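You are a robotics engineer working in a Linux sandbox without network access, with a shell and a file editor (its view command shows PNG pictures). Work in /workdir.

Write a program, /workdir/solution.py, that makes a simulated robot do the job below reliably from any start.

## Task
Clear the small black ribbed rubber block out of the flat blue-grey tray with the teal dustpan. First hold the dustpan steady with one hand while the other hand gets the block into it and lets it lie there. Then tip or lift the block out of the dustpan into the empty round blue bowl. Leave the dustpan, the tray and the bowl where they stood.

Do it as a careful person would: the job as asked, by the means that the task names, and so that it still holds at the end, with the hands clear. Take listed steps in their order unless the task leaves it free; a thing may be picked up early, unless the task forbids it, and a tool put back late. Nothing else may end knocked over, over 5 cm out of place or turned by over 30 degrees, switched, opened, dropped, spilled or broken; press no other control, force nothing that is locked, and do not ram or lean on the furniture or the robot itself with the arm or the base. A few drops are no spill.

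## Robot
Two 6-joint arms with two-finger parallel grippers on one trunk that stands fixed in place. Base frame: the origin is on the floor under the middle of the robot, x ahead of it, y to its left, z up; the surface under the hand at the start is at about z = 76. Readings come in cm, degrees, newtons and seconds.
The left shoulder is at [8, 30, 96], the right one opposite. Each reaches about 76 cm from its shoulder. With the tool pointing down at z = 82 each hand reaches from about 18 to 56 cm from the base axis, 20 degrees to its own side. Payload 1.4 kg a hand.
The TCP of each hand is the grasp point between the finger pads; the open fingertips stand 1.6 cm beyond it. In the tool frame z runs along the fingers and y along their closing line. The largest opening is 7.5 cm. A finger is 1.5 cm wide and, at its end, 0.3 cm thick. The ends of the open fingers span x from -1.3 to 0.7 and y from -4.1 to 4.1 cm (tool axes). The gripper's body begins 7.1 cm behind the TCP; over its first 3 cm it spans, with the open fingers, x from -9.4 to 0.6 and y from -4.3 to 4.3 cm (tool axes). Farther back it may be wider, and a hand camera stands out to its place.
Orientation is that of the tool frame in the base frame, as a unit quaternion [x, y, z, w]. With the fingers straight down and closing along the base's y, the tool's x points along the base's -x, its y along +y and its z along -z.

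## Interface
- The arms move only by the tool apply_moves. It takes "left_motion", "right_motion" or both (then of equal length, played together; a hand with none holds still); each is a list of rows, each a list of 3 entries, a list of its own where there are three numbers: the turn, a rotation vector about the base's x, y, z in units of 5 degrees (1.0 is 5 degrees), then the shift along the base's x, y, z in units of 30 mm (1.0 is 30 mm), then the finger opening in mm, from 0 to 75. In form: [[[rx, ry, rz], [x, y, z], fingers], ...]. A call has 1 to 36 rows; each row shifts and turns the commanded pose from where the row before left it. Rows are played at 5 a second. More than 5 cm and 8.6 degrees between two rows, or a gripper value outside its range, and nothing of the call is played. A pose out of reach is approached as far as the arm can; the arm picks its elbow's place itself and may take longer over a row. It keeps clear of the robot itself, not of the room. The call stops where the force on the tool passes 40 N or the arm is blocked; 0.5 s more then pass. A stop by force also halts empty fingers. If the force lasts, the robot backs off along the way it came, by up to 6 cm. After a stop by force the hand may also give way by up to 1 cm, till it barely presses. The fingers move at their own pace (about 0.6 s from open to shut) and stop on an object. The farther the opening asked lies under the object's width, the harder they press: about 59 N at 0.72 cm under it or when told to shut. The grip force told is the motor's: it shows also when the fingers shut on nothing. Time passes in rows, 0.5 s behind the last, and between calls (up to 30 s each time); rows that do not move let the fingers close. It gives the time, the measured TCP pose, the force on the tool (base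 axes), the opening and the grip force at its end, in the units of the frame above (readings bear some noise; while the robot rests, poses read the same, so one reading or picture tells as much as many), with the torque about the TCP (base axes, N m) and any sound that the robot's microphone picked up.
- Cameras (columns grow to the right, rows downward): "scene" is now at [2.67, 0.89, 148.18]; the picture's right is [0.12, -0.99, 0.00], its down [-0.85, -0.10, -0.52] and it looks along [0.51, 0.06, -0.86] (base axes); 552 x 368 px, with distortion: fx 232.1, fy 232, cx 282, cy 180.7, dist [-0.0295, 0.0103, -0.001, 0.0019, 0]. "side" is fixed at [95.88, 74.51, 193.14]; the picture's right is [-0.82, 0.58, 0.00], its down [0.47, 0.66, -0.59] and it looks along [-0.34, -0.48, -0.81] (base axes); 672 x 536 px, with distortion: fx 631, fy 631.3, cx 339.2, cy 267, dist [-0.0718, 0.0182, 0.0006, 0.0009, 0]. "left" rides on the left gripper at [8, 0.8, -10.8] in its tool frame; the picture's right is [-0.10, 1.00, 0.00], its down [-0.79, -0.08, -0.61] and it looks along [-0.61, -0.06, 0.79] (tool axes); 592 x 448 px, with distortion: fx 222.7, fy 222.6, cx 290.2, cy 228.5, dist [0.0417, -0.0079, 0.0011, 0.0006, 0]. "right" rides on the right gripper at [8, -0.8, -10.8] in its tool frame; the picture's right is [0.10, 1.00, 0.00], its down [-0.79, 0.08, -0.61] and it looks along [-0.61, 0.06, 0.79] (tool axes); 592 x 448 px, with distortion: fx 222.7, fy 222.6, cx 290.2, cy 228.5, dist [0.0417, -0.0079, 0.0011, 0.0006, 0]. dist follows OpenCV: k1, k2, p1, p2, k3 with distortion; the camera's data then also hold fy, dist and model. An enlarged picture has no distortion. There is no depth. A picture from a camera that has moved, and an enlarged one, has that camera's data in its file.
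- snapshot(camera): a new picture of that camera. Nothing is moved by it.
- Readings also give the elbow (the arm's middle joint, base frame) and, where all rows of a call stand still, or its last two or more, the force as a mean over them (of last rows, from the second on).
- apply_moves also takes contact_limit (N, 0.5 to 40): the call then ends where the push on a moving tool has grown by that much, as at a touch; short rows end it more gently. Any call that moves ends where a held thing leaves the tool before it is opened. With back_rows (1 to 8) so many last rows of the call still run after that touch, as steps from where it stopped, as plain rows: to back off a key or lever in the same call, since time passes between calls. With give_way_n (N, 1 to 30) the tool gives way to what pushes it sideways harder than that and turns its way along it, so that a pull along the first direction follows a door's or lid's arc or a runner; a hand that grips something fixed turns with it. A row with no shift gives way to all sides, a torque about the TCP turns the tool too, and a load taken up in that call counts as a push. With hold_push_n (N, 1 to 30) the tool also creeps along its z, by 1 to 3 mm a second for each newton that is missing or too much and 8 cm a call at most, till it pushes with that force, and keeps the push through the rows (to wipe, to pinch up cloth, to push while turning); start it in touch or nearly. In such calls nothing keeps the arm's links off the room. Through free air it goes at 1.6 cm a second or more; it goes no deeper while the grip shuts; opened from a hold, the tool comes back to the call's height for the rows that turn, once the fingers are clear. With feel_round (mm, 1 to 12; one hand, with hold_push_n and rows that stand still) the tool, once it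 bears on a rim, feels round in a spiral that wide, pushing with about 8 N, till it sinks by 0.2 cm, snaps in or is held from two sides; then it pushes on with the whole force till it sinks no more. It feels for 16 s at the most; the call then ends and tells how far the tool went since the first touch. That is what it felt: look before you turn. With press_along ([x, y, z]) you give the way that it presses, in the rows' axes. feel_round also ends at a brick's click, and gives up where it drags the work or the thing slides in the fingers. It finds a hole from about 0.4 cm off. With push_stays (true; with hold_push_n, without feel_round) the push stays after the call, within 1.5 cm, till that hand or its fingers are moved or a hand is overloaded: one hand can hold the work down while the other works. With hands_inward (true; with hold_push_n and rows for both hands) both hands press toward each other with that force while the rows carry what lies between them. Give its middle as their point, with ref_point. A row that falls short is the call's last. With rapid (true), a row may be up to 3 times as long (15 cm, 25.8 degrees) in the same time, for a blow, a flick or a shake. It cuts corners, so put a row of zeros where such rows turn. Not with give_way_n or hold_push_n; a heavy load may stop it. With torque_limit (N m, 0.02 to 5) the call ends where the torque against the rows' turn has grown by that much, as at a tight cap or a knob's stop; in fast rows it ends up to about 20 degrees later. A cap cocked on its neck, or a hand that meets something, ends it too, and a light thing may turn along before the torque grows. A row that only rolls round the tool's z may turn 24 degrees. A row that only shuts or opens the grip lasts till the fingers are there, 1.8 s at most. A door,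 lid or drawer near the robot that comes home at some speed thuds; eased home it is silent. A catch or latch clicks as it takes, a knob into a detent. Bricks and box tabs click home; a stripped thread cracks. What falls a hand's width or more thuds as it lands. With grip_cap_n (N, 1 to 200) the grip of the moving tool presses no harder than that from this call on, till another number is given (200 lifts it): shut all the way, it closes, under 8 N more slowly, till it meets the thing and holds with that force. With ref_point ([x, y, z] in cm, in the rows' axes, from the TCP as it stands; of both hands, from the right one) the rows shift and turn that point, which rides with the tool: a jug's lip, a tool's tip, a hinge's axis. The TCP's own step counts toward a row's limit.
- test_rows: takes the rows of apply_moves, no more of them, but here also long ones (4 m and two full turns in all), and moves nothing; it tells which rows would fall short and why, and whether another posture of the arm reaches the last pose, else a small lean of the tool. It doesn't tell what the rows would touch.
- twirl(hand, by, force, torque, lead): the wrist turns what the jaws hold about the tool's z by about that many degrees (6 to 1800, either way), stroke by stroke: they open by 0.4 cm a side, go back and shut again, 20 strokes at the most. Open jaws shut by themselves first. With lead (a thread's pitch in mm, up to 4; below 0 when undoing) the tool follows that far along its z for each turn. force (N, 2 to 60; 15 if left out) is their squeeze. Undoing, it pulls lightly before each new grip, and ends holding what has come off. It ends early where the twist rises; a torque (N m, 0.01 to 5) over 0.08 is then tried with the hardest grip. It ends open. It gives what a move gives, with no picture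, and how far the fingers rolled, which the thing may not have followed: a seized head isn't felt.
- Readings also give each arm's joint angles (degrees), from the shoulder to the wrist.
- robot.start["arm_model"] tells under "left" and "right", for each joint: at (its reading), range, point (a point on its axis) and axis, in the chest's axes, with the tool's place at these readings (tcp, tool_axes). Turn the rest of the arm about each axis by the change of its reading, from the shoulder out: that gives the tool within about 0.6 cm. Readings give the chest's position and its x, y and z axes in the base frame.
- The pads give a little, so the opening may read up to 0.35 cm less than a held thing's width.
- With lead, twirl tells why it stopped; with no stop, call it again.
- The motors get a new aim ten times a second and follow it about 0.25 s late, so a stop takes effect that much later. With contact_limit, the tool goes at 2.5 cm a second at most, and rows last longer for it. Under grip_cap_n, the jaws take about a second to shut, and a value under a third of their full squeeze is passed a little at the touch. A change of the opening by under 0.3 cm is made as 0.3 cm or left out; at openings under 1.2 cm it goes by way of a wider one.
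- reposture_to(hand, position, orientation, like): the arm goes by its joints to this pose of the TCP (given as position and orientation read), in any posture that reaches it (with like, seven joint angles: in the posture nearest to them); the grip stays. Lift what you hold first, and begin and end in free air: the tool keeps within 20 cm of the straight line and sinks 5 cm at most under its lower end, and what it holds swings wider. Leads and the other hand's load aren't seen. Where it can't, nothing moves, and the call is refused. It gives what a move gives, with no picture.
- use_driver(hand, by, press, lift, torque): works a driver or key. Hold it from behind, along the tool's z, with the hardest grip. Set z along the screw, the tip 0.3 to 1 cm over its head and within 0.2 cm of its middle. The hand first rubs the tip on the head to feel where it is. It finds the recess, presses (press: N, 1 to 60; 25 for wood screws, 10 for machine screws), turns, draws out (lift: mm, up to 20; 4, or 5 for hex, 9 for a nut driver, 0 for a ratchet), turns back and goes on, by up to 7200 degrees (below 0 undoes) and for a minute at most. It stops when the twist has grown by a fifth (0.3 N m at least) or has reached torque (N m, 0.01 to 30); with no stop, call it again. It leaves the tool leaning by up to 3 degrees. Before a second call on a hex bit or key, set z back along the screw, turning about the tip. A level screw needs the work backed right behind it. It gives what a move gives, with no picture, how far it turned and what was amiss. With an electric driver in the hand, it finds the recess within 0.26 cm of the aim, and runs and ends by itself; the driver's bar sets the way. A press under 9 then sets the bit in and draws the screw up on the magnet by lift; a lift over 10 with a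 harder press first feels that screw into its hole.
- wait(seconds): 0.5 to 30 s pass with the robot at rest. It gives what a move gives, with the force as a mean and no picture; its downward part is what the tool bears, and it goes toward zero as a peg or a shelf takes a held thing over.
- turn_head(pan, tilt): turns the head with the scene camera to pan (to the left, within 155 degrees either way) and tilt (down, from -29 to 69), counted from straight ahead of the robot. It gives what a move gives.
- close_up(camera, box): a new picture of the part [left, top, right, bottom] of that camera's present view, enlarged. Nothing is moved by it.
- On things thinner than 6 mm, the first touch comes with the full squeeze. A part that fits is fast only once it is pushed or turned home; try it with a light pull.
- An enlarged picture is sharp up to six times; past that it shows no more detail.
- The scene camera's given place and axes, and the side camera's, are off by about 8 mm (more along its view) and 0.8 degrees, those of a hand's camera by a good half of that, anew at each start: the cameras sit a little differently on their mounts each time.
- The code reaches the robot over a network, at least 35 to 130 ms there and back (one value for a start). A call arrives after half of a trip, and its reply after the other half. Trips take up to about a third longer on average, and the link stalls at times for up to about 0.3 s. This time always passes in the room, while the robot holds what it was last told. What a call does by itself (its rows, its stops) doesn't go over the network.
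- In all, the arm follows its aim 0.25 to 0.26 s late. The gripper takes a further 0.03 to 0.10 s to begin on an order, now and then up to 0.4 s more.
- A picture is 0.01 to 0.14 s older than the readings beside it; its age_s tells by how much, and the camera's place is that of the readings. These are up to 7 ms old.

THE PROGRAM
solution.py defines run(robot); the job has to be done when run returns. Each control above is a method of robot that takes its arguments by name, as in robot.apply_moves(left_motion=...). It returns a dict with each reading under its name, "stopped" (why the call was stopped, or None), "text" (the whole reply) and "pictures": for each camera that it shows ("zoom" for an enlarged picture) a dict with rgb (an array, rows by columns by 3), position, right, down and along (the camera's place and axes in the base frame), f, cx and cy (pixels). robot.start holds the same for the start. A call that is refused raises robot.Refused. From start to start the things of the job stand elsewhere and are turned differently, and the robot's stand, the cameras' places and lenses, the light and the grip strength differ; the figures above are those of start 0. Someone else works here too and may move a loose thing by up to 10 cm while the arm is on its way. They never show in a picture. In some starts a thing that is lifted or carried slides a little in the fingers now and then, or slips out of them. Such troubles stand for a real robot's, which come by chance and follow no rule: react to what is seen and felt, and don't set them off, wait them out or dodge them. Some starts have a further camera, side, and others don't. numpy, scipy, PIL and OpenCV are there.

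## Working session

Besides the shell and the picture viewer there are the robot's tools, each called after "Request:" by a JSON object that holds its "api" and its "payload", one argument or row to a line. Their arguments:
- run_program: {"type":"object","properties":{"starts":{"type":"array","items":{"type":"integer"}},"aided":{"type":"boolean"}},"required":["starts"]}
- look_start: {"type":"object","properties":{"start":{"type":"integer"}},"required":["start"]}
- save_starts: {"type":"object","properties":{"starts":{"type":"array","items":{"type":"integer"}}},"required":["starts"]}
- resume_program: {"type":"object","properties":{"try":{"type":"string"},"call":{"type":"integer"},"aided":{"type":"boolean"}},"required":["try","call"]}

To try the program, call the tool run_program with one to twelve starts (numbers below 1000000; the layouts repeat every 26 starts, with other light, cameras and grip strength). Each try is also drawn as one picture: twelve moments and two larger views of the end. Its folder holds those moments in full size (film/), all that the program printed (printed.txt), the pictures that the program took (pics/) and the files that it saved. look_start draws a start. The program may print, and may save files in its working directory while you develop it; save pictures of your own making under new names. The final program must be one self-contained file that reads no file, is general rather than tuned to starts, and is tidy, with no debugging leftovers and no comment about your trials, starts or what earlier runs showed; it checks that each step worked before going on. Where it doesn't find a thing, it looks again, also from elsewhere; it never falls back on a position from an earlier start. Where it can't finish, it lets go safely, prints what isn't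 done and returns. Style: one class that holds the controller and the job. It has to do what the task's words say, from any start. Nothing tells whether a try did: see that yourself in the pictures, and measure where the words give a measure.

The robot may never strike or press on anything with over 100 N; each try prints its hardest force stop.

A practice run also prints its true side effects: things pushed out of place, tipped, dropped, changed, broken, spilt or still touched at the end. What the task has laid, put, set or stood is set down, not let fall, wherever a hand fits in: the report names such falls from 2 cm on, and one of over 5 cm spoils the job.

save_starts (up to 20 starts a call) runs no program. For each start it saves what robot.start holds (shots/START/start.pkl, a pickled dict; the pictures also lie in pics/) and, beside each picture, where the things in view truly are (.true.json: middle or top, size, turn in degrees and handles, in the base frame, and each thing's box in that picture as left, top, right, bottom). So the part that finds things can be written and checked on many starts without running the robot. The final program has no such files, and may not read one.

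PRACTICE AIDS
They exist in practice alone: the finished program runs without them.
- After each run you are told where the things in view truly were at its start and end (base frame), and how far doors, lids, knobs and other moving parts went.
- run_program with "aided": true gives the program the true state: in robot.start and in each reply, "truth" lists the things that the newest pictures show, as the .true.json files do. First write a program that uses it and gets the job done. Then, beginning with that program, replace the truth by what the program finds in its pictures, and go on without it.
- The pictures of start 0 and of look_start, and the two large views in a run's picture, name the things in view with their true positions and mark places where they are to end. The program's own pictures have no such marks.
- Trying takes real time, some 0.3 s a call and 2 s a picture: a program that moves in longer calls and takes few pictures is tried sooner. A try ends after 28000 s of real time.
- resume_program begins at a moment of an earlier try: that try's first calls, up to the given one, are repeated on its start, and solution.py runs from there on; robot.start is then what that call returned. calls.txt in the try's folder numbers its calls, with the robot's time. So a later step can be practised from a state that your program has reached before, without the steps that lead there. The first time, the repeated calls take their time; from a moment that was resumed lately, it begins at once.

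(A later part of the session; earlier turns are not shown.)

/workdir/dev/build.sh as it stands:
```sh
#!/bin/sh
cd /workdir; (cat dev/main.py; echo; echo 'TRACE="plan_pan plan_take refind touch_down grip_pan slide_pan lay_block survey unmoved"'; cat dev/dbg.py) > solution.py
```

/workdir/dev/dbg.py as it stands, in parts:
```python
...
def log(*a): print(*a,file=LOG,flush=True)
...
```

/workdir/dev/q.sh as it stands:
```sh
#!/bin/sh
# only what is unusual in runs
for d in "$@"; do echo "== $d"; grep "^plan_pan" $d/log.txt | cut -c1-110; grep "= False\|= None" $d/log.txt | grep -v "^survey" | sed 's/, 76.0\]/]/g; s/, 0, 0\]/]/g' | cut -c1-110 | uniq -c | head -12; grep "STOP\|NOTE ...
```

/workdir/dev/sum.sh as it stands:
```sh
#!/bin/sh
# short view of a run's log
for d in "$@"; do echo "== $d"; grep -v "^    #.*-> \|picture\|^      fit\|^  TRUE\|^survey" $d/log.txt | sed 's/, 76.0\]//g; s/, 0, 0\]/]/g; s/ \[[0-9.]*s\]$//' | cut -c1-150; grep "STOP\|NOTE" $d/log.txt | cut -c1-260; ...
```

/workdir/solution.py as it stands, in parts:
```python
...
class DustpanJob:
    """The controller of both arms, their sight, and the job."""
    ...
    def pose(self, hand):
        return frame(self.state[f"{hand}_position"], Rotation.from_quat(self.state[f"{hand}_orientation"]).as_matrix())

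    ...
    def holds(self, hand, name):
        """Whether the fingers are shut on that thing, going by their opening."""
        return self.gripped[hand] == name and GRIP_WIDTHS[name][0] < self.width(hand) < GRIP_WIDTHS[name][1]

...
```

Request:
{"api": "run_program", "payload": {
  "starts": [15,16,17,7,4,21,24,8],
  "aided": true
}}

```text
start 15: the program ran to its end; ended at 125 s after 101 calls; force stops 0; side effects: none; picture: runs/019_start15/film.png
truly, at the start (base frame, cm): dustpan middle [52.2, -3.0, 79.2], turned 0.0 degrees; rubber grip middle [49.0, -25.0, 77.2], turned -90.0 degrees; dustpan top [56.0, -3.0, 76.5], turned 0.0 degrees; blue wash bowl middle [55.3, 25.2, 80.6], turned -99.0 degrees; grey tray middle [55.0, -29.0, 77.1], turned -90.0 degrees; right bench drawer middle [54.8, -39.0, 63.3], slid to 0.0 (shut 0.0, open 31.0); left bench drawer middle [54.8, 23.0, 63.3], slid to 0.0 (shut 0.0, open 31.0); sponge middle [75.0, 53.0, 77.6]
truly, at the end (base frame, cm): dustpan middle [52.4, -2.4, 79.2], turned 1.0 degrees; rubber grip middle [57.1, 25.1, 77.2], turned 29.0 degrees; dustpan top [56.2, -2.4, 76.5], turned 1.0 degrees; blue wash bowl middle [55.6, 25.2, 80.6], turned -99.0 degrees; grey tray middle [55.5, -29.0, 77.1], turned -90.0 degrees; right bench drawer middle [54.8, -39.0, 63.3], slid to 0.0 (shut 0.0, open 31.0)
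truly, parts that move: right bench drawer slides from 0 (shut) to 310 (open) mm: 0 at the start, 0 to 0 on the way, 0 at the end; left bench drawer slides from 0 (shut) to 310 (open) mm: 0 at the start, 0 to 0 on the way, 0 at the end; kitchen scale tare button slides from 0 (shut) to 2 (open) mm: -0 at the start, -0 to -0 on the way, -0 at the end

start 16: the program ran to its end; ended at 166 s after 116 calls; force stops 0; side effects: none; picture: runs/019_start16/film.png
truly, at the start (base frame, cm): dustpan middle [52.2, -8.0, 79.2], turned 0.0 degrees; rubber grip middle [49.0, -30.0, 77.2], turned -90.0 degrees; dustpan top [56.0, -8.0, 76.5], turned 0.0 degrees; blue wash bowl middle [52.3, 24.1, 80.6], turned -2.0 degrees; grey tray middle [55.0, -34.0, 77.1], turned -90.0 degrees; left bench drawer middle [54.8, 18.0, 63.3], slid to 0.0 (shut 0.0, open 31.0); right bench drawer middle [54.8, -44.0, 63.3], slid to 0.0 (shut 0.0, open 31.0); sponge middle [75.0, 48.0, 77.6]
truly, at the end (base frame, cm): dustpan middle [52.1, -8.8, 79.2], turned 0.0 degrees; rubber grip middle [54.1, 24.1, 77.2], turned -30.0 degrees; dustpan top [55.8, -8.9, 76.5], turned 0.0 degrees; blue wash bowl middle [52.8, 23.7, 80.6], turned -4.0 degrees; grey tray middle [55.3, -33.9, 77.1], turned -90.0 degrees; right bench drawer middle [54.8, -44.0, 63.3], slid to 0.0 (shut 0.0, open 31.0)
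truly, parts that move: left bench drawer slides from 0 (shut) to 310 (open) mm: 0 at the start, 0 to 0 on the way, 0 at the end; right bench drawer slides from 0 (shut) to 310 (open) mm: 0 at the start, 0 to 0 on the way, 0 at the end; kitchen scale tare button slides from 0 (shut) to 2 (open) mm: -0 at the start, -0 to -0 on the way, -0 at the end

start 17: the program ran to its end; ended at 107 s after 90 calls; force stops 0; side effects: none; picture: runs/019_start17/film.png
truly, at the start (base frame, cm): dustpan middle [47.2, -3.0, 79.2], turned 0.0 degrees; rubber grip middle [44.0, -25.0, 77.2], turned -90.0 degrees; dustpan top [51.0, -3.0, 76.5], turned 0.0 degrees; blue wash bowl middle [50.6, 25.0, 80.6], turned 177.0 degrees; grey tray middle [50.0, -29.0, 77.1], turned -90.0 degrees; left bench drawer middle [49.8, 23.0, 63.3], slid to 0.0 (shut 0.0, open 31.0); right bench drawer middle [49.8, -39.0, 63.3], slid to 0.0 (shut 0.0, open 31.0); sponge middle [70.0, 53.0, 77.6]
truly, at the end (base frame, cm): dustpan middle [47.3, -3.3, 79.2], turned 0.0 degrees; rubber grip middle [54.3, 22.9, 77.2], turned -33.0 degrees; dustpan top [51.1, -3.3, 76.5], turned 0.0 degrees; blue wash bowl middle [51.1, 24.8, 80.6], turned 178.0 degrees; grey tray middle [50.8, -28.6, 77.1], turned -91.0 degrees; right bench drawer middle [49.8, -39.0, 63.3], slid to 0.0 (shut 0.0, open 31.0); left bench drawer middle [49.8, 23.0, 63.3], slid to 0.0 (shut 0.0, open 31.0)
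truly, parts that move: left bench drawer slides from 0 (shut) to 310 (open) mm: 0 at the start, 0 to 0 on the way, 0 at the end; right bench drawer slides from 0 (shut) to 310 (open) mm: 0 at the start, 0 to 0 on the way, 0 at the end; kitchen scale tare button slides from 0 (shut) to 2 (open) mm: -0 at the start, -0 to -0 on the way, -0 at the end

start 7: the program ran to its end; ended at 155 s after 116 calls; force stops 0; side effects: none; picture: runs/019_start7/film.png
truly, at the start (base frame, cm): dustpan middle [52.2, -3.0, 79.2], turned 0.0 degrees; rubber grip middle [49.0, -25.0, 77.2], turned -90.0 degrees; dustpan top [56.0, -3.0, 76.5], turned 0.0 degrees; blue wash bowl middle [53.0, 26.6, 80.6], turned 171.0 degrees; grey tray middle [55.0, -29.0, 77.1], turned -90.0 degrees; left bench drawer middle [54.8, 23.0, 63.3], slid to 0.0 (shut 0.0, open 31.0); right bench drawer middle [54.8, -39.0, 63.3], slid to 0.0 (shut 0.0, open 31.0); sponge middle [75.0, 53.0, 77.6]
truly, at the end (base frame, cm): dustpan middle [61.8, -1.0, 79.2], turned -5.0 degrees; rubber grip middle [54.2, 25.7, 77.2], turned 180.0 degrees; dustpan top [65.6, -1.4, 76.5], turned -5.0 degrees; blue wash bowl middle [53.0, 26.6, 80.6], turned 171.0 degrees; grey tray middle [55.1, -29.0, 77.1], turned -90.0 degrees; right bench drawer middle [54.8, -39.0, 63.3], slid to 0.0 (shut 0.0, open 31.0)
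truly, parts that move: left bench drawer slides from 0 (shut) to 310 (open) mm: 0 at the start, 0 to 0 on the way, 0 at the end; right bench drawer slides from 0 (shut) to 310 (open) mm: 0 at the start, 0 to 0 on the way, 0 at the end; kitchen scale tare button slides from 0 (shut) to 2 (open) mm: -0 at the start, -0 to -0 on the way, -0 at the end

start 4: the program ran to its end; ended at 113 s after 89 calls; force stops 0; side effects: none; picture: runs/019_start4/film.png
truly, at the start (base frame, cm): dustpan middle [52.2, -3.0, 79.2], turned 0.0 degrees; rubber grip middle [49.0, -25.0, 77.2], turned -90.0 degrees; dustpan top [56.0, -3.0, 76.5], turned 0.0 degrees; blue wash bowl middle [56.8, 26.7, 80.6], turned -163.0 degrees; grey tray middle [55.0, -29.0, 77.1], turned -90.0 degrees; left bench drawer middle [54.8, 23.0, 63.3], slid to 0.0 (shut 0.0, open 31.0); right bench drawer middle [54.8, -39.0, 63.3], slid to 0.0 (shut 0.0, open 31.0); sponge middle [75.0, 53.0, 77.6]
truly, at the end (base frame, cm): dustpan middle [52.5, -3.4, 79.2], turned 1.0 degrees; rubber grip middle [51.0, 25.2, 77.2], turned 1.0 degrees; dustpan top [56.3, -3.4, 76.5], turned 1.0 degrees; blue wash bowl middle [49.0, 25.6, 80.6], turned -163.0 degrees; grey tray middle [55.6, -29.0, 77.1], turned -90.0 degrees; right bench drawer middle [54.8, -39.0, 63.3], slid to 0.0 (shut 0.0, open 31.0)
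truly, parts that move: left bench drawer slides from 0 (shut) to 310 (open) mm: 0 at the start, 0 to 0 on the way, 0 at the end; right bench drawer slides from 0 (shut) to 310 (open) mm: 0 at the start, 0 to 0 on the way, 0 at the end; kitchen scale tare button slides from 0 (shut) to 2 (open) mm: -0 at the start, -0 to -0 on the way, -0 at the end

start 21: the program ran to its end; ended at 142 s after 108 calls; force stops 0; side effects: none; picture: runs/019_start21/film.png
truly, at the start (base frame, cm): dustpan middle [57.2, -8.0, 79.2], turned 0.0 degrees; rubber grip middle [54.0, -30.0, 77.2], turned -90.0 degrees; dustpan top [61.0, -8.0, 76.5], turned 0.0 degrees; blue wash bowl middle [49.9, 26.3, 80.6], turned -5.0 degrees; grey tray middle [60.0, -34.0, 77.1], turned -90.0 degrees; left bench drawer middle [59.8, 18.0, 63.3], slid to 0.0 (shut 0.0, open 31.0); right bench drawer middle [59.8, -44.0, 63.3], slid to 0.0 (shut 0.0, open 31.0)
truly, at the end (base frame, cm): dustpan middle [56.9, -8.4, 79.2], turned -1.0 degrees; rubber grip middle [49.4, 26.8, 77.2], turned -28.0 degrees; dustpan top [60.7, -8.4, 76.5], turned -1.0 degrees; blue wash bowl middle [49.9, 26.3, 80.6], turned -5.0 degrees; grey tray middle [60.8, -33.8, 77.1], turned -90.0 degrees
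truly, parts that move: left bench drawer slides from 0 (shut) to 310 (open) mm: 0 at the start, 0 to 0 on the way, 0 at the end; right bench drawer slides from 0 (shut) to 310 (open) mm: 0 at the start, 0 to 0 on the way, 0 at the end; kitchen scale tare button slides from 0 (shut) to 2 (open) mm: -0 at the start, -0 to -0 on the way, -0 at the end

start 24: the program ran to its end; ended at 132 s after 100 calls; force stops 0; side effects: none; picture: runs/019_start24/film.png
truly, at the start (base frame, cm): dustpan middle [68.4, -3.0, 79.2], turned -172.0 degrees; rubber grip middle [54.0, -30.0, 77.2], turned -90.0 degrees; dustpan top [64.7, -3.5, 76.5], turned -172.0 degrees; blue wash bowl middle [52.3, 30.9, 80.6], turned -79.0 degrees; grey tray middle [60.0, -34.0, 77.1], turned -90.0 degrees; left bench drawer middle [59.8, 18.0, 63.3], slid to 0.0 (shut 0.0, open 31.0); right bench drawer middle [59.8, -44.0, 63.3], slid to 0.0 (shut 0.0, open 31.0)
truly, at the end (base frame, cm): dustpan middle [67.9, -3.7, 79.2], turned -174.0 degrees; rubber grip middle [53.3, 31.5, 77.2], turned -1.0 degrees; dustpan top [64.2, -4.1, 76.5], turned -174.0 degrees; blue wash bowl middle [52.3, 30.9, 80.6], turned -79.0 degrees; grey tray middle [60.1, -34.0, 77.1], turned -90.0 degrees
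truly, parts that move: left bench drawer slides from 0 (shut) to 310 (open) mm: 0 at the start, 0 to 0 on the way, 0 at the end; right bench drawer slides from 0 (shut) to 310 (open) mm: 0 at the start, 0 to 0 on the way, 0 at the end; kitchen scale tare button slides from 0 (shut) to 2 (open) mm: -0 at the start, -0 to -0 on the way, -0 at the end

start 8: the program ran to its end; ended at 134 s after 108 calls; force stops 0; side effects: none; picture: runs/019_start8/film.png
truly, at the start (base frame, cm): dustpan middle [62.2, -3.0, 79.2], turned 0.0 degrees; rubber grip middle [59.0, -25.0, 77.2], turned -90.0 degrees; dustpan top [66.0, -3.0, 76.5], turned 0.0 degrees; blue wash bowl middle [56.5, 27.8, 80.6], turned 33.0 degrees; grey tray middle [65.0, -29.0, 77.1], turned -90.0 degrees; left bench drawer middle [64.8, 23.0, 63.3], slid to 0.0 (shut 0.0, open 31.0); right bench drawer middle [64.8, -39.0, 63.3], slid to 0.0 (shut 0.0, open 31.0)
truly, at the end (base frame, cm): dustpan middle [62.1, -2.4, 79.2], turned 0.0 degrees; rubber grip middle [57.3, 28.4, 77.2], turned 56.0 degrees; dustpan top [65.9, -2.4, 76.5], turned 0.0 degrees; blue wash bowl middle [56.6, 27.8, 80.6], turned 33.0 degrees; grey tray middle [65.3, -29.0, 77.1], turned -90.0 degrees
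truly, parts that move: left bench drawer slides from 0 (shut) to 310 (open) mm: 0 at the start, 0 to 0 on the way, 0 at the end; right bench drawer slides from 0 (shut) to 310 (open) mm: 0 at the start, 0 to 0 on the way, 0 at the end; kitchen scale tare button slides from 0 (shut) to 2 (open) mm: -0 at the start, -0 to -0 on the way, -0 at the end
```

```bash
cd /workdir; sh dev/q.sh runs/019_*; for s in 7 4; do echo $s; grep -n "TRUE pan\|TRUE bowl" runs/019_start$s/log.txt | head -5; done; sh dev/sum.sh runs/019_start16 | cut -c1-150
```

```text
== runs/019_start15
plan_pan() = (G(c1.7 [38.7, -3.1, 80.8] y-0 p-30 r0) [0.0, 2.0, 0.0] [3.0, -2.5, 1.3] 20) [5.0s]
== runs/019_start16
plan_pan() = (G(c3.3 [42.3, -8.0, 80.8] y0 p-15 r-8) [-7.0, 6.0, 0.0] [3.0, -5.0, 1.3] 20) [6.2s]
plan_pan() = (G(c4.9 [45.3, -8.0, 80.5] y0 p-30 r-24) [-6.9, 0.0, 0.0] [3.0, 2.5, 1.3] 100) [3.7s]
      1 grip_pan(G(c3.3 [42.3, -8.0, 80.8] y0 p-15 r-8)) = False [0.2s]
      1 grip_pan(G(c2.0 [35.5, -8.2, 80.8] y-3 p-20 r0)) = False [0.2s]
== runs/019_start17
plan_pan() = (G(c3.0 [33.5, -1.7, 80.8] y0 p-10 r8) [0.0, 0.0, 0.0] [6.0, -5.0, 1.3] 120) [3.7s]
== runs/019_start21
plan_pan() = (G(c5.5 [46.1, -8.8, 80.8] y-0 p-10 r-24) [-13.3, 4.0, 0.0] [3.0, 2.5, 1.3] 100) [3.0s]
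== runs/019_start24
plan_pan() = (G(c11.0 [59.1, 7.6, 77.8] y8 p-40 r0) [-14.3, 2.0, 0.0] [6.0, 2.5, 1.3] 140) [1.1s]
== runs/019_start4
plan_pan() = (G(c1.7 [38.9, -1.8, 80.8] y0 p-30 r0) [0.0, 0.0, 0.0] [3.0, -2.5, 1.3] 20) [3.8s]
== runs/019_start7
plan_pan() = (G(c2.3 [42.2, -2.7, 80.8] y-1 p-15 r4) [-7.4, 4.0, 0.0] [3.0, -5.0, 1.3] 20) [5.8s]
plan_pan() = (G(c1.6 [51.8, 0.5, 80.8] y-5 p-30 r0) [-13.8, 2.0, 0.0] [3.0, -2.5, 1.3] 20) [1.1s]
      1 grip_pan(G(c2.3 [42.2, -2.7, 80.8] y-1 p-15 r4)) = False [0.3s]
      1 lay_block(right (pan . [20, 10, 30, 200, 190, 210] 8.00)) = False [0.1s]
== runs/019_start8
plan_pan() = (G(c1.6 [50.4, -2.6, 80.8] y0 p-30 r0) [-12.0, 4.0, 0.0] [3.0, -2.5, 1.3] 20) [2.0s]
7
1:  TRUE pan [52.2, -3.0, 79.2] 0.0 0 [76.0, 82.4]
3:  TRUE bowl [53.0, 26.6, 80.6] 171.0 0 [76.0, 85.3]
19:  TRUE pan [57.9, -1.5, 79.2] -4.0 0 [76.0, 82.4]
20:  TRUE pan [58.4, -1.4, 79.2] -5.0 0 [76.0, 82.4]
26:  TRUE pan [61.5, -0.6, 79.2] -5.0 0 [76.0, 82.4]
4
1:  TRUE pan [52.2, -3.0, 79.2] 0.0 0 [76.0, 82.4]
3:  TRUE bowl [56.8, 26.7, 80.6] -163.0 0 [76.0, 85.3]
15:  TRUE bowl [48.5, 25.7, 80.6] -163.0 0 [76.0, 85.3]
123:  TRUE pan [52.5, -3.4, 79.2] 1.0 0 [76.0, 82.4]
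151:  TRUE bowl [49.0, 25.6, 80.6] -163.0 0 [76.0, 85.3]
== runs/019_start16
  things {'pan': '[54.3, -8.0@[0]', 'bowl': '[53.6, 24.3@[39]', 'tray': '[56.8, -34.1@[0]', 'block': '[50.8, -29.9@[89]'}
plan_pan() = (G(c3.3 [42.3, -8.0, 80.8] y0 p-15 r-8) [-7.0, 6.0, 0.0] [3.0, -5.0, 1.3] 20)
refind(left pan [54.3, -8.0@[0]) = [53.4, -11.2, 77.1]@[-3, -2, -3]
grip_pan(G(c3.3 [42.3, -8.0, 80.8] y0 p-15 r-8)) = False
  things {'pan': '[54.1, -8.0@[0]', 'bowl': '[53.6, 24.3@[40]', 'tray': '[56.8, -34.1@[0]', 'block': '[50.8, -29.9@[89]'}
plan_pan() = (G(c4.9 [45.3, -8.0, 80.5] y0 p-30 r-24) [-6.9, 0.0, 0.0] [3.0, 2.5, 1.3] 100)
refind(left pan [54.1, -8.0@[0]) = [53.5, -10.8, 77.9]@[-2, -3, -3]
refind(left pan [53.5, -10.8, 77.9]@[-2, -3, -3]) = [53.2, -10.6, 78.1]@[-3, -3, -4]
refind(left pan [53.2, -10.6, 78.1]@[-3, -3, -4]) = [53.0, -11.0, 78.1]@[-3, -3, -4]
grip_pan(G(c4.9 [45.3, -8.0, 80.5] y0 p-30 r-24)) = True
unmoved((bowl tray)) = True
slide_pan([-6.9, 0.0, 0.0]) = True
plan_take(right (pan . [100, 90, 110, 280, 270, 290] 8.00)) = (G(c1.5 [50.8, -29.9, 77.3] y269 p5 r0) 4.60)
refind(right block [50.8, -29.9@[89]) = [49.2, -30.3@[85]
refind(right block [49.2, -30.3@[85]) = [49.4, -30.4, 75.9]@[83]
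touch_down(right [49.4, -30.2, 78.0]@[83, -5, 180]) = True
plan_lay G(c0.5 [50.3, -5.4, 77.3] y280 p5 r0)
refind(right pan [47.3, -7.9@[0]) = [45.6, -8.6, 76.2]@[-8, 0, -1]
refind(right pan [45.6, -8.6, 76.2]@[-8, 0, -1]) = [45.7, -8.6, 76.5]@[-7, 1, -1]
touch_down(right [49.1, -6.3, 78.5]@[92, -4, -178]) = True
refind(right block [49.1, -6.5@[-80]) = [49.4, -6.8, 76.2]@[-86]
lay_block(right (pan . [100, 90, 110, 280, 270, 290] 8.00)) = True
  things {'pan': '[47.5, -8.7@[-3]', 'bowl': '[53.6, 24.3@[0]', 'tray': '[57.1, -33.9@[0]', 'block': '[50.8, -6.2@[98]'}
plan_take(left (bowl . . 13.00)) = (G(c7.6 [50.8, -6.2, 77.3] y278 p-20 r12) 4.60)
refind(left block [50.8, -6.2@[98]) = [49.4, -9.7, 76.9]@[95]
  things {'pan': '[47.5, -8.7@[-3]', 'bowl': '[53.6, 24.3@[0]', 'block': '[50.8, -6.2@[98]'}
plan_take(left (bowl . . 13.00)) = (G(c9.6 [50.8, -6.2, 77.3] y278 p-20 r12) 4.60)
refind(left block [50.8, -6.2@[98]) = [49.3, -9.6, 76.8]@[95]
refind(left block [49.3, -9.6, 76.8]@[95]) = [49.2, -9.8, 76.7]@[95]
touch_down(left [49.1, -9.3, 78.6]@[91, 20, 167]) = True
plan_lay G(c2.0 [55.3, 24.3, 77.5] y330 p-10 r4)
refind(left bowl [53.6, 24.3@[0]) = [54.1, 23.2, 75.9]@[0, -1, -1]
refind(left bowl [54.1, 23.2, 75.9]@[0, -1, -1]) = [54.1, 23.0, 75.8]@[0, -1, -1]
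unmoved((bowl)) = True
touch_down(left [55.3, 23.2, 78.0]@[149, 11, 176]) = True
unmoved((bowl)) = True
refind(left block [55.7, 23.0@[-30]) = [56.3, 22.7, 76.1]@[-33]
lay_block(left (bowl . . 13.00)) = True
  things {'pan': '[47.6, -8.7@[-3]', 'bowl': '[54.1, 23.8@[39]', 'tray': '[57.1, -33.9@[0]'}
refind(left pan [47.6, -8.7@[-3]) = [46.2, -12.1, 76.8]@[-5, -2, -3]
grip_pan(G(c2.0 [35.5, -8.2, 80.8] y-3 p-20 r0)) = False
  things {'pan': '[47.5, -8.7@[-3]', 'bowl': '[54.1, 23.8@[14]', 'tray': '[57.2, -33.9@[0]'}
refind(left pan [47.5, -8.7@[-3]) = [46.2, -12.1, 76.7]@[-5, -2, -3]
refind(left pan [46.2, -12.1, 76.7]@[-5, -2, -3]) = [46.2, -12.1, 76.8]@[-5, -1, -4]
refind(left pan [46.2, -12.1, 76.8]@[-5, -1, -4]) = [46.2, -12.1, 76.9]@[-5, -1, -4]
grip_pan(G(c4.0 [35.5, -8.2, 80.8] y-3 p-20 r0)) = True
unmoved((bowl tray)) = True
slide_pan([6.6, 0.8, 0.0] 2.81) = True
  things {'pan': '[54.1, -8.9@[0]', 'bowl': '[54.1, 23.8@[39]', 'tray': '[57.1, -33.9@[0]'}
```

```bash
cd /workdir; cat > dev/slips.py <<'E'
import sys,re
# widths while the block is carried, and the block's true offset from the TCP
for run in sys.argv[1:]:
    out=[]; tcp=None; w=None
    for l in open(run+'/log.txt'):
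        m=re.search(r"#(\d+) t\S+ (\w) .*-> \[(.*?)\] off.* w([\d.]+)/([\d.]+)",l)
        if m:
            tcp=[float(x) for x in m[3].split(',')]; w=float(m[4]); g=float(m[5]); h=m[2]; n=m[1]
            if g>30: out.append(f'{h}{w:.2f}')
    res=[]
    for o in out:
        if not res or res[-1][0]!=o[0] or abs(float(res[-1][1:])-float(o[1:]))>0.12: res.append(o)
    print(run,*res)
E
python dev/slips.py runs/01[2-579]_start*/ 2>/dev/null | head -60
```

```text
runs/012_start0/ r1.82 l1.80
runs/012_start24/ r1.80 l1.84
runs/012_start3/ r1.78 l1.88
runs/012_start8/ r1.77 l1.92
runs/013_start11/ r1.83 l1.80
runs/013_start14/ r1.81 l1.81
runs/013_start17/ r1.82
runs/013_start6/ r1.80 l1.84
runs/014_start1/ r1.84 l1.84
runs/014_start12/ r1.80 l1.88
runs/014_start13/ r1.79 l1.79
runs/014_start17/ r1.82 l1.90
runs/014_start21/ r1.82 l1.81
runs/014_start25/ r1.84 l1.84
runs/015_start10/ r1.82 l1.85
runs/015_start12/ r1.80 l1.92
runs/015_start17/ r1.82 l1.86
runs/015_start21/ r1.82 l1.86
runs/015_start4/ r1.79 l1.93
runs/015_start5/ r1.84 l1.90
runs/015_start7/ r1.80 l1.87
runs/015_start9/ r1.84 l1.84
runs/017_start1/ r1.82 l1.84
runs/017_start15/ r1.80 l0.00 r1.85 l1.90
runs/017_start16/ r1.79 l0.00 r1.99 r1.83 l1.83
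runs/017_start17/ r1.82 l0.00 r1.82 l1.79
runs/017_start18/ r1.80 l1.80
runs/017_start19/ r1.86 l1.98 l1.82
runs/017_start2/ r1.82 l1.93
runs/017_start20/ r1.81 l1.85
runs/017_start22/ r1.81 l1.84
runs/017_start23/ r1.82 l1.90
runs/019_start15/ r1.80 l1.94 l1.80
runs/019_start16/ r1.83 l1.79
runs/019_start17/ r1.82 l1.86
runs/019_start21/ r1.84 l1.82
runs/019_start24/ r1.81 l1.81
runs/019_start4/ r1.79 l1.85
runs/019_start7/ r1.80 l1.82
runs/019_start8/ r1.83 l1.86
```

```bash
cd /workdir; cat > dev/fault.py <<'E'


_play=DustpanJob.play
def play2(self,hand,path,**o):
    if not hasattr(self,'fault'):
        rng=np.random.default_rng(int(abs(self.robot.start['pictures']['scene']['rgb'].astype(int).sum()))+SEED)
        self.fault=[rng.choice(['left','right']),rng.uniform(0.0,1.0)]; log('FAULT planned',self.fault)
    if self.fault and hand==self.fault[0] and self.holds(hand,'block') and len(path)>7:
        k=max(1,int(len(path)*self.fault[1])); self.fault=None
        _play(self,hand,path[:k]); self.opening[hand]=3.5; _play(self,hand,[self.aim[hand]]*3); self.opening[hand]=0.0; _play(self,hand,[self.aim[hand]]*3)
        self.aim[hand]=self.pose(hand); log('FAULT dropped'); return False
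    return _play(self,hand,path,**o)
DustpanJob.play=play2
E
sh dev/build.sh; echo "SEED=1" >> solution.py; cat dev/fault.py >> solution.py
```

```text
(no output)
```

Request:
{"api": "run_program", "payload": {
  "starts": [0,1,2,3,5,6,9,11],
  "aided": true
}}

```text
start 0: the program ran to its end; ended at 363 s after 237 calls; force stops 0; side effects: wash bowl was pushed out of place; picture: runs/020_start0/film.png
truly, at the start (base frame, cm): dustpan middle [52.2, -3.0, 79.2], turned 0.0 degrees; rubber grip middle [49.0, -25.0, 77.2], turned -90.0 degrees; dustpan top [56.0, -3.0, 76.5], turned 0.0 degrees; blue wash bowl middle [57.6, 27.7, 80.6], turned 148.0 degrees; grey tray middle [55.0, -29.0, 77.1], turned -90.0 degrees; left bench drawer middle [54.8, 23.0, 63.3], slid to 0.0 (shut 0.0, open 31.0); right bench drawer middle [54.8, -39.0, 63.3], slid to 0.0 (shut 0.0, open 31.0); sponge middle [75.0, 53.0, 77.6]
truly, at the end (base frame, cm): dustpan middle [52.3, -2.6, 79.2], turned 2.0 degrees; rubber grip middle [48.6, -16.1, 76.8], turned 2.0 degrees; dustpan top [56.1, -2.4, 76.5], turned 2.0 degrees; blue wash bowl middle [56.6, 32.7, 80.6], turned 144.0 degrees; grey tray middle [55.8, -28.7, 77.1], turned -87.0 degrees; right bench drawer middle [54.8, -39.0, 63.3], slid to 0.0 (shut 0.0, open 31.0); left bench drawer middle [54.8, 23.0, 63.3], slid to 0.0 (shut 0.0, open 31.0)
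truly, parts that move: left bench drawer slides from 0 (shut) to 310 (open) mm: 0 at the start, 0 to 0 on the way, 0 at the end; right bench drawer slides from 0 (shut) to 310 (open) mm: 0 at the start, 0 to 0 on the way, 0 at the end; kitchen scale tare button slides from 0 (shut) to 2 (open) mm: -0 at the start, -0 to -0 on the way, -0 at the end
Not done: the block is not in the bowl: the block was missed or lost too often.

start 1: the program ran to its end; ended at 256 s after 142 calls; force stops 0; side effects: none; picture: runs/020_start1/film.png
truly, at the start (base frame, cm): dustpan middle [47.2, -3.0, 79.2], turned 0.0 degrees; rubber grip middle [44.0, -25.0, 77.2], turned -90.0 degrees; dustpan top [51.0, -3.0, 76.5], turned 0.0 degrees; blue wash bowl middle [54.3, 26.8, 80.6], turned 71.0 degrees; grey tray middle [50.0, -29.0, 77.1], turned -90.0 degrees; left bench drawer middle [49.8, 23.0, 63.3], slid to 0.0 (shut 0.0, open 31.0); right bench drawer middle [49.8, -39.0, 63.3], slid to 0.0 (shut 0.0, open 31.0); sponge middle [70.0, 53.0, 77.6]
truly, at the end (base frame, cm): dustpan middle [47.4, -1.4, 79.2], turned 0.0 degrees; rubber grip middle [57.6, -9.4, 77.4], turned -35.0 degrees; dustpan top [51.2, -1.4, 76.5], turned 0.0 degrees; blue wash bowl middle [54.3, 26.8, 80.6], turned 71.0 degrees; grey tray middle [50.3, -28.7, 77.1], turned -90.0 degrees; right bench drawer middle [49.8, -39.0, 63.3], slid to 0.0 (shut 0.0, open 31.0); left bench drawer middle [49.8, 23.0, 63.3], slid to 0.0 (shut 0.0, open 31.0)
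truly, parts that move: left bench drawer slides from 0 (shut) to 310 (open) mm: 0 at the start, 0 to 0 on the way, 0 at the end; right bench drawer slides from 0 (shut) to 310 (open) mm: 0 at the start, 0 to 0 on the way, 0 at the end; kitchen scale tare button slides from 0 (shut) to 2 (open) mm: -0 at the start, -0 to -0 on the way, -0 at the end
Not done: the block is not in the bowl: the block was missed or lost too often.

start 2: the program ran to its end; ended at 179 s after 132 calls; force stops 0; side effects: none; picture: runs/020_start2/film.png
truly, at the start (base frame, cm): dustpan middle [52.2, -8.0, 79.2], turned 0.0 degrees; rubber grip middle [49.0, -30.0, 77.2], turned -90.0 degrees; dustpan top [56.0, -8.0, 76.5], turned 0.0 degrees; blue wash bowl middle [51.1, 23.7, 80.6], turned -50.0 degrees; grey tray middle [55.0, -34.0, 77.1], turned -90.0 degrees; left bench drawer middle [54.8, 18.0, 63.3], slid to 0.0 (shut 0.0, open 31.0); right bench drawer middle [54.8, -44.0, 63.3], slid to 0.0 (shut 0.0, open 31.0); sponge middle [75.0, 48.0, 77.6]
truly, at the end (base frame, cm): dustpan middle [52.2, -7.7, 79.2], turned 1.0 degrees; rubber grip middle [54.2, 22.4, 77.4], turned -16.0 degrees; dustpan top [56.0, -7.7, 76.5], turned 1.0 degrees; blue wash bowl middle [51.7, 23.5, 80.6], turned -49.0 degrees; grey tray middle [55.0, -33.9, 77.1], turned -90.0 degrees; right bench drawer middle [54.8, -44.0, 63.3], slid to 0.0 (shut 0.0, open 31.0)
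truly, parts that move: left bench drawer slides from 0 (shut) to 310 (open) mm: 0 at the start, 0 to 0 on the way, 0 at the end; right bench drawer slides from 0 (shut) to 310 (open) mm: 0 at the start, 0 to 0 on the way, 0 at the end; kitchen scale tare button slides from 0 (shut) to 2 (open) mm: -0 at the start, -0 to -0 on the way, -0 at the end

start 3: the program ran to its end; ended at 190 s after 141 calls; force stops 0; side effects: none; picture: runs/020_start3/film.png
truly, at the start (base frame, cm): dustpan middle [57.2, -8.0, 79.2], turned 0.0 degrees; rubber grip middle [54.0, -30.0, 77.2], turned -90.0 degrees; dustpan top [61.0, -8.0, 76.5], turned 0.0 degrees; blue wash bowl middle [53.4, 23.6, 80.6], turned -95.0 degrees; grey tray middle [60.0, -34.0, 77.1], turned -90.0 degrees; left bench drawer middle [59.8, 18.0, 63.3], slid to 0.0 (shut 0.0, open 31.0); right bench drawer middle [59.8, -44.0, 63.3], slid to 0.0 (shut 0.0, open 31.0)
truly, at the end (base frame, cm): dustpan middle [57.4, -8.2, 79.2], turned 1.0 degrees; rubber grip middle [58.1, 20.7, 77.4], turned -11.0 degrees; dustpan top [61.2, -8.2, 76.5], turned 1.0 degrees; blue wash bowl middle [61.2, 19.4, 80.6], turned -96.0 degrees; grey tray middle [60.3, -33.9, 77.1], turned -90.0 degrees
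truly, parts that move: left bench drawer slides from 0 (shut) to 310 (open) mm: 0 at the start, 0 to 0 on the way, 0 at the end; right bench drawer slides from 0 (shut) to 310 (open) mm: 0 at the start, 0 to 0 on the way, 0 at the end; kitchen scale tare button slides from 0 (shut) to 2 (open) mm: -0 at the start, -0 to -0 on the way, -0 at the end

start 5: the program ran to its end; ended at 157 s after 121 calls; force stops 0; side effects: none; picture: runs/020_start5/film.png
truly, at the start (base frame, cm): dustpan middle [52.2, -3.0, 79.2], turned 0.0 degrees; rubber grip middle [49.0, -25.0, 77.2], turned -90.0 degrees; dustpan top [56.0, -3.0, 76.5], turned 0.0 degrees; blue wash bowl middle [50.6, 29.8, 80.6], turned -4.0 degrees; grey tray middle [55.0, -29.0, 77.1], turned -90.0 degrees; right bench drawer middle [54.8, -39.0, 63.3], slid to 0.0 (shut 0.0, open 31.0); left bench drawer middle [54.8, 23.0, 63.3], slid to 0.0 (shut 0.0, open 31.0); sponge middle [75.0, 53.0, 77.6]
truly, at the end (base frame, cm): dustpan middle [52.3, -2.4, 79.2], turned 0.0 degrees; rubber grip middle [50.0, 30.0, 77.2], turned 14.0 degrees; dustpan top [56.1, -2.4, 76.5], turned 0.0 degrees; blue wash bowl middle [50.6, 29.8, 80.6], turned -4.0 degrees; grey tray middle [55.8, -28.9, 77.1], turned -90.0 degrees; right bench drawer middle [54.8, -39.0, 63.3], slid to 0.0 (shut 0.0, open 31.0)
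truly, parts that move: right bench drawer slides from 0 (shut) to 310 (open) mm: 0 at the start, 0 to 0 on the way, 0 at the end; left bench drawer slides from 0 (shut) to 310 (open) mm: 0 at the start, 0 to 0 on the way, 0 at the end; kitchen scale tare button slides from 0 (shut) to 2 (open) mm: -0 at the start, -0 to -0 on the way, -0 at the end

start 6: the program ran to its end; ended at 128 s after 98 calls; force stops 0; side effects: none; picture: runs/020_start6/film.png
truly, at the start (base frame, cm): dustpan middle [57.2, -8.0, 79.2], turned 0.0 degrees; rubber grip middle [54.0, -30.0, 77.2], turned -90.0 degrees; dustpan top [61.0, -8.0, 76.5], turned 0.0 degrees; blue wash bowl middle [51.4, 26.0, 80.6], turned 108.0 degrees; grey tray middle [60.0, -34.0, 77.1], turned -90.0 degrees; left bench drawer middle [59.8, 18.0, 63.3], slid to 0.0 (shut 0.0, open 31.0); right bench drawer middle [59.8, -44.0, 63.3], slid to 0.0 (shut 0.0, open 31.0)
truly, at the end (base frame, cm): dustpan middle [57.0, -8.9, 79.2], turned -1.0 degrees; rubber grip middle [50.9, 29.6, 77.2], turned -17.0 degrees; dustpan top [60.8, -8.9, 76.5], turned -1.0 degrees; blue wash bowl middle [52.8, 26.1, 80.6], turned 105.0 degrees; grey tray middle [60.8, -33.8, 77.1], turned -90.0 degrees
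truly, parts that move: left bench drawer slides from 0 (shut) to 310 (open) mm: 0 at the start, 0 to 0 on the way, 0 at the end; right bench drawer slides from 0 (shut) to 310 (open) mm: 0 at the start, 0 to 0 on the way, 0 at the end; kitchen scale tare button slides from 0 (shut) to 2 (open) mm: -0 at the start, -0 to -0 on the way, -0 at the end

start 9: the program ran to its end; ended at 156 s after 122 calls; force stops 0; side effects: wash bowl was pushed out of place; picture: runs/020_start9/film.png
truly, at the start (base frame, cm): dustpan middle [52.2, -8.0, 79.2], turned 0.0 degrees; rubber grip middle [49.0, -30.0, 77.2], turned -90.0 degrees; dustpan top [56.0, -8.0, 76.5], turned 0.0 degrees; blue wash bowl middle [49.0, 23.9, 80.6], turned 54.0 degrees; grey tray middle [55.0, -34.0, 77.1], turned -90.0 degrees; left bench drawer middle [54.8, 18.0, 63.3], slid to 0.0 (shut 0.0, open 31.0); right bench drawer middle [54.8, -44.0, 63.3], slid to 0.0 (shut 0.0, open 31.0); sponge middle [75.0, 48.0, 77.6]
truly, at the end (base frame, cm): dustpan middle [52.4, -8.3, 79.2], turned 1.0 degrees; rubber grip middle [48.1, 24.7, 79.8], turned 155.0 degrees; dustpan top [56.2, -8.2, 76.5], turned 1.0 degrees; blue wash bowl middle [55.5, 20.5, 80.6], turned 40.0 degrees; grey tray middle [55.5, -34.0, 77.1], turned -90.0 degrees; right bench drawer middle [54.8, -44.0, 63.3], slid to 0.0 (shut 0.0, open 31.0)
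truly, parts that move: left bench drawer slides from 0 (shut) to 310 (open) mm: 0 at the start, 0 to 0 on the way, 0 at the end; right bench drawer slides from 0 (shut) to 310 (open) mm: 0 at the start, 0 to 0 on the way, 0 at the end; kitchen scale tare button slides from 0 (shut) to 2 (open) mm: -0 at the start, -0 to -0 on the way, -0 at the end

start 11: the program ran to its end; ended at 171 s after 126 calls; force stops 0; side effects: none; picture: runs/020_start11/film.png
truly, at the start (base frame, cm): dustpan middle [57.4, -2.3, 79.2], turned 8.0 degrees; rubber grip middle [49.0, -30.0, 77.2], turned -90.0 degrees; dustpan top [61.1, -1.8, 76.5], turned 8.0 degrees; blue wash bowl middle [52.7, 28.7, 80.6], turned 8.0 degrees; grey tray middle [55.0, -34.0, 77.1], turned -90.0 degrees; left bench drawer middle [54.8, 18.0, 63.3], slid to 0.0 (shut 0.0, open 31.0); right bench drawer middle [54.8, -44.0, 63.3], slid to 0.0 (shut 0.0, open 31.0); sponge middle [75.0, 48.0, 77.6]
truly, at the end (base frame, cm): dustpan middle [57.0, -3.1, 79.2], turned 8.0 degrees; rubber grip middle [52.4, 28.0, 77.2], turned 2.0 degrees; dustpan top [60.8, -2.6, 76.5], turned 8.0 degrees; blue wash bowl middle [52.7, 28.7, 80.6], turned 8.0 degrees; grey tray middle [55.8, -33.9, 77.1], turned -90.0 degrees; right bench drawer middle [54.8, -44.0, 63.3], slid to 0.0 (shut 0.0, open 31.0)
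truly, parts that move: left bench drawer slides from 0 (shut) to 310 (open) mm: 0 at the start, 0 to 0 on the way, 0 at the end; right bench drawer slides from 0 (shut) to 310 (open) mm: 0 at the start, 0 to 0 on the way, 0 at the end; kitchen scale tare button slides from 0 (shut) to 2 (open) mm: -0 at the start, -0 to -0 on the way, -0 at the end
```

```bash
cd /workdir; for s in 0 1; do echo "=== $s"; grep -v "^    #\|^      fit\|^survey\|  TRUE block" runs/020_start$s/log.txt | sed 's/, 76.0\]/]/g; s/, 0, 0\]/]/g; s/ \[[0-9.]*s\]$//' | cut -c1-140 | awk '/FAULT dropped/{f=1} f' | grep -v "^  TRUE pan" | head -42; grep -A8 "FAULT dropped" runs/020_start$s/log.txt | grep "TRUE block" | head -2; done
```

```text
=== 0
FAULT dropped
lay_block(right (pan . [20, 10, 30, 200, 190, 210] 8.00)) = False
  things {'tray': '[53.4, -29.2]@[-1]', 'block': '[48.3, -16.0]@[1]'}
plan_take(right (pan . [20, 10, 30, 200, 190, 210] 8.00)) = (G(c7.6 [48.3, -16.0, 77.3] y1 p-20 r8) 4.60)
refind(right block [48.3, -16.0]@[1]) = [49.0, -16.2]@[2]
refind(right block [49.0, -16.2]@[2]) = [49.4, -16.3]@[1]
  TRUE tray [55.9, -28.8, 77.1] -91.0 0 [76.0, 78.2]
touch_down(right [48.8, -16.4, 77.9]@[179, 20, 171]) = True
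  TRUE tray [53.7, -28.7, 80.8] -88.0 18 [75.8, 85.7]
plan_lay G(c5.3 [54.0, -2.0, 77.3] y20 p-20 r24)
refind(right pan [51.1, 0.6]@[-2]) = None
lay_block(right (pan . [20, 10, 30, 200, 190, 210] 8.00)) = False
  TRUE tray [32.8, -51.9, 89.7] -95.0 25 [80.3, 99.0]
  TRUE tray [47.6, -35.9, 91.7] -89.0 25 [82.3, 101.1]
  TRUE tray [32.6, -51.8, 89.7] -95.0 25 [80.2, 99.2]
  TRUE tray [52.6, -29.4, 81.0] -89.0 19 [75.8, 86.1]
  TRUE tray [55.5, -29.1, 78.6] -90.0 8 [75.9, 81.4]
  TRUE tray [55.6, -29.0, 78.2] -90.0 5 [76.0, 80.4]
  TRUE tray [55.6, -29.0, 77.8] -90.0 4 [76.0, 79.6]
  TRUE tray [55.5, -28.8, 77.5] -89.0 2 [76.0, 79.1]
touch_down(right [48.8, -16.4, 77.9]@[179, 20, 171]) = True
  TRUE tray [55.5, -28.7, 77.1] -90.0 0 [76.0, 78.2]
  things {'pan': '[51.1, 0.5]@[-2]', 'bowl': '[56.2, 26.9]@[96]', 'tray': '[53.7, -28.8]@[0]', 'block': '[47.8, -15.8]@[0]'}
plan_pan() = (G(c4.4 [39.0, 0.9, 80.8] y-2 p-5 r8) [-6.9, 2.0, 0.0] [3.0, -5.0, 1.3] 0)
refind(left pan [51.1, 0.5]@[-2]) = [52.8, 0.7, 75.9]@[-4, 1, 0]
refind(left pan [52.8, 0.7, 75.9]@[-4, 1, 0]) = [52.9, 0.9, 75.9]@[-3, 1, 1]
refind(left pan [52.9, 0.9, 75.9]@[-3, 1, 1]) = [52.8, 0.8, 76.2]@[-4, 1, 1]
grip_pan(G(c4.4 [39.0, 0.9, 80.8] y-2 p-5 r8)) = True
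unmoved((bowl tray)) = True
slide_pan([-6.9, 2.0, 0.0]) = True
plan_take(right (pan . [0, -10, 10, 180, 170, 190] 8.00)) = (G(c4.6 [47.8, -15.8, 77.3] y0 p0 r0) 4.60)
refind(right block [47.8, -15.8]@[0]) = [49.5, -16.0]@[0]
refind(right block [49.5, -16.0]@[0]) = [49.8, -16.1]@[1]
touch_down(right [49.5, -16.1, 78.1]@[-179, 0, 180]) = True
  TRUE tray [54.9, -28.2, 81.3] -90.0 12 [77.2, 85.4]
plan_lay G(c4.2 [47.0, -2.7, 77.3] y0 p0 r24)
  TRUE tray [52.6, -17.9, 81.0] -90.0 20 [75.8, 86.3]
refind(right pan [44.1, 2.4]@[-1]) = [41.2, 8.9, 77.6]@[31, -3, 3]
lay_block(right (pan . [0, -10, 10, 180, 170, 190] 8.00)) = False
  TRUE tray [33.6, -51.9, 91.8] -91.0 14 [87.3, 96.2]
  TRUE tray [48.4, -36.0, 93.7] -86.0 14 [89.2, 98.1]
  TRUE tray [33.6, -51.9, 91.8] -91.0 14 [87.2, 96.4]
=== 1
FAULT dropped
lay_block(right (pan . [120, 110, 130, 300, 290, 310] 8.00)) = False
  things {'tray': '[49.5, -30.0]@[180]', 'block': '[56.5, -9.7]@[136]'}
  things {'pan': '[46.9, -3.7]@[-1]', 'bowl': '[54.0, 26.6]@[106]', 'tray': '[49.5, -30.0]@[180]', 'block': '[56.7, -11.6]@[134]'}
plan_take(left (bowl . . 13.00)) = (G(c15.0 [56.7, -11.6, 77.3] y314 p-45 r-4) 4.60)
refind(left block [56.7, -11.6]@[134]) = [57.2, -10.1, 75.7]@[142]
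refind(left block [57.2, -10.1, 75.7]@[142]) = None
  things {'pan': '[46.9, -3.7]@[-1]', 'bowl': '[54.0, 26.6]@[120]', 'block': '[56.7, -11.6]@[134]'}
plan_take(left (bowl . . 13.00)) = (G(c16.9 [56.7, -11.6, 77.3] y314 p-45 r-4) 4.60)
refind(left block [56.7, -11.6]@[134]) = [57.4, -10.3, 75.7]@[142]
refind(left block [57.4, -10.3, 75.7]@[142]) = None
  things {'pan': '[46.9, -3.7]@[-1]', 'bowl': '[54.0, 26.6]@[120]', 'block': '[56.7, -11.6]@[134]'}
plan_take(left (bowl . . 13.00)) = (G(c18.9 [56.7, -11.6, 77.3] y314 p-45 r-4) 4.60)
refind(left block [56.7, -11.6]@[134]) = [57.0, -9.9, 75.9]@[143]
refind(left block [57.0, -9.9, 75.9]@[143]) = None
  things {'pan': '[46.9, -3.6]@[-1]', 'bowl': '[53.9, 26.6]@[106]', 'block': '[56.7, -11.6]@[134]'}
plan_take(left (bowl . . 13.00)) = (G(c21.0 [56.7, -11.6, 77.3] y314 p-45 r-4) 4.60)
refind(left block [56.7, -11.6]@[134]) = [57.2, -10.1, 75.7]@[143]
refind(left block [57.2, -10.1, 75.7]@[143]) = None
  things {'pan': '[46.9, -3.7]@[-1]', 'bowl': '[54.0, 26.6]@[120]', 'block': '[56.7, -11.6]@[133]'}
plan_take(left (bowl . . 13.00)) = (G(c22.7 [56.7, -11.6, 77.3] y313 p-45 r-4) 4.60)
refind(left block [56.7, -11.6]@[133]) = [57.3, -10.3, 75.6]@[142]
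refind(left block [57.3, -10.3, 75.6]@[142]) = None
  things {'pan': '[46.9, -3.7]@[-1]', 'bowl': '[54.0, 26.6]@[119]', 'block': '[56.7, -11.6]@[135]'}
plan_take(left (bowl . . 13.00)) = (G(c25.6 [56.7, -11.6, 77.3] y315 p-45 r-4) 4.60)
refind(left block [56.7, -11.6]@[135]) = [56.9, -9.8, 75.9]@[143]
refind(left block [56.9, -9.8, 75.9]@[143]) = None
  things {'pan': '[46.9, -3.6]@[-1]', 'bowl': '[53.9, 26.6]@[16]', 'block': '[56.7, -11.6]@[134]'}
  things {'pan': '[46.9, -3.6]@[-1]', 'bowl': '[53.9, 26.6]@[116]', 'tray': '[49.5, -30.0]@[180]', 'block': '[56.7, -11.6]@[134]'}
plan_pan() = (G(c3.8 [38.0, -3.5, 80.5] y-1 p-30 r-8) [0.0, 0.0, 0.0] [3.0, 2.5, 1.3] 100)
refind(left pan [46.9, -3.6]@[-1]) = [48.1, -2.0, 75.6]@[-1, 2, 2]
refind(left pan [48.1, -2.0, 75.6]@[-1, 2, 2]) = [48.1, -2.0, 75.5]@[-1, 2, 2]
refind(left pan [48.1, -2.0, 75.5]@[-1, 2, 2]) = [48.1, -2.2, 75.6]@[-1, 2, 3]
grip_pan(G(c3.8 [38.0, -3.5, 80.5] y-1 p-30 r-8)) = True
unmoved((bowl tray)) = True
slide_pan([0.0, 0.0, 0.0]) = True
plan_take(right (pan . [100, 90, 110, 280, 270, 290] 8.00)) = (G(c12.9 [56.7, -11.6, 77.3] y314 p10 r24) 4.60)
refind(right block [56.7, -11.6]@[134]) = None
  things {'pan': '[46.9, -3.6]@[-1]', 'bowl': '[54.0, 26.6]@[120]', 'tray': '[49.5, -30.0]@[0]', 'block': '[56.6, -11.5]@[134]'}
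plan_pan() = (G(c4.0 [34.8, -3.3, 80.8] y-1 p-15 r-20) [0.0, 0.0, 0.0] [3.0, 0.0, 1.3] 20)
refind(left pan [46.9, -3.6]@[-1]) = [47.6, -2.0, 75.0]@[-2, 3, 2]
refind(left pan [47.6, -2.0, 75.0]@[-2, 3, 2]) = [47.8, -2.2, 74.9]@[-2, 3, 2]
  TRUE block [57.5, -10.8, 77.4] -35.0 177 [76.4, 78.4]
```

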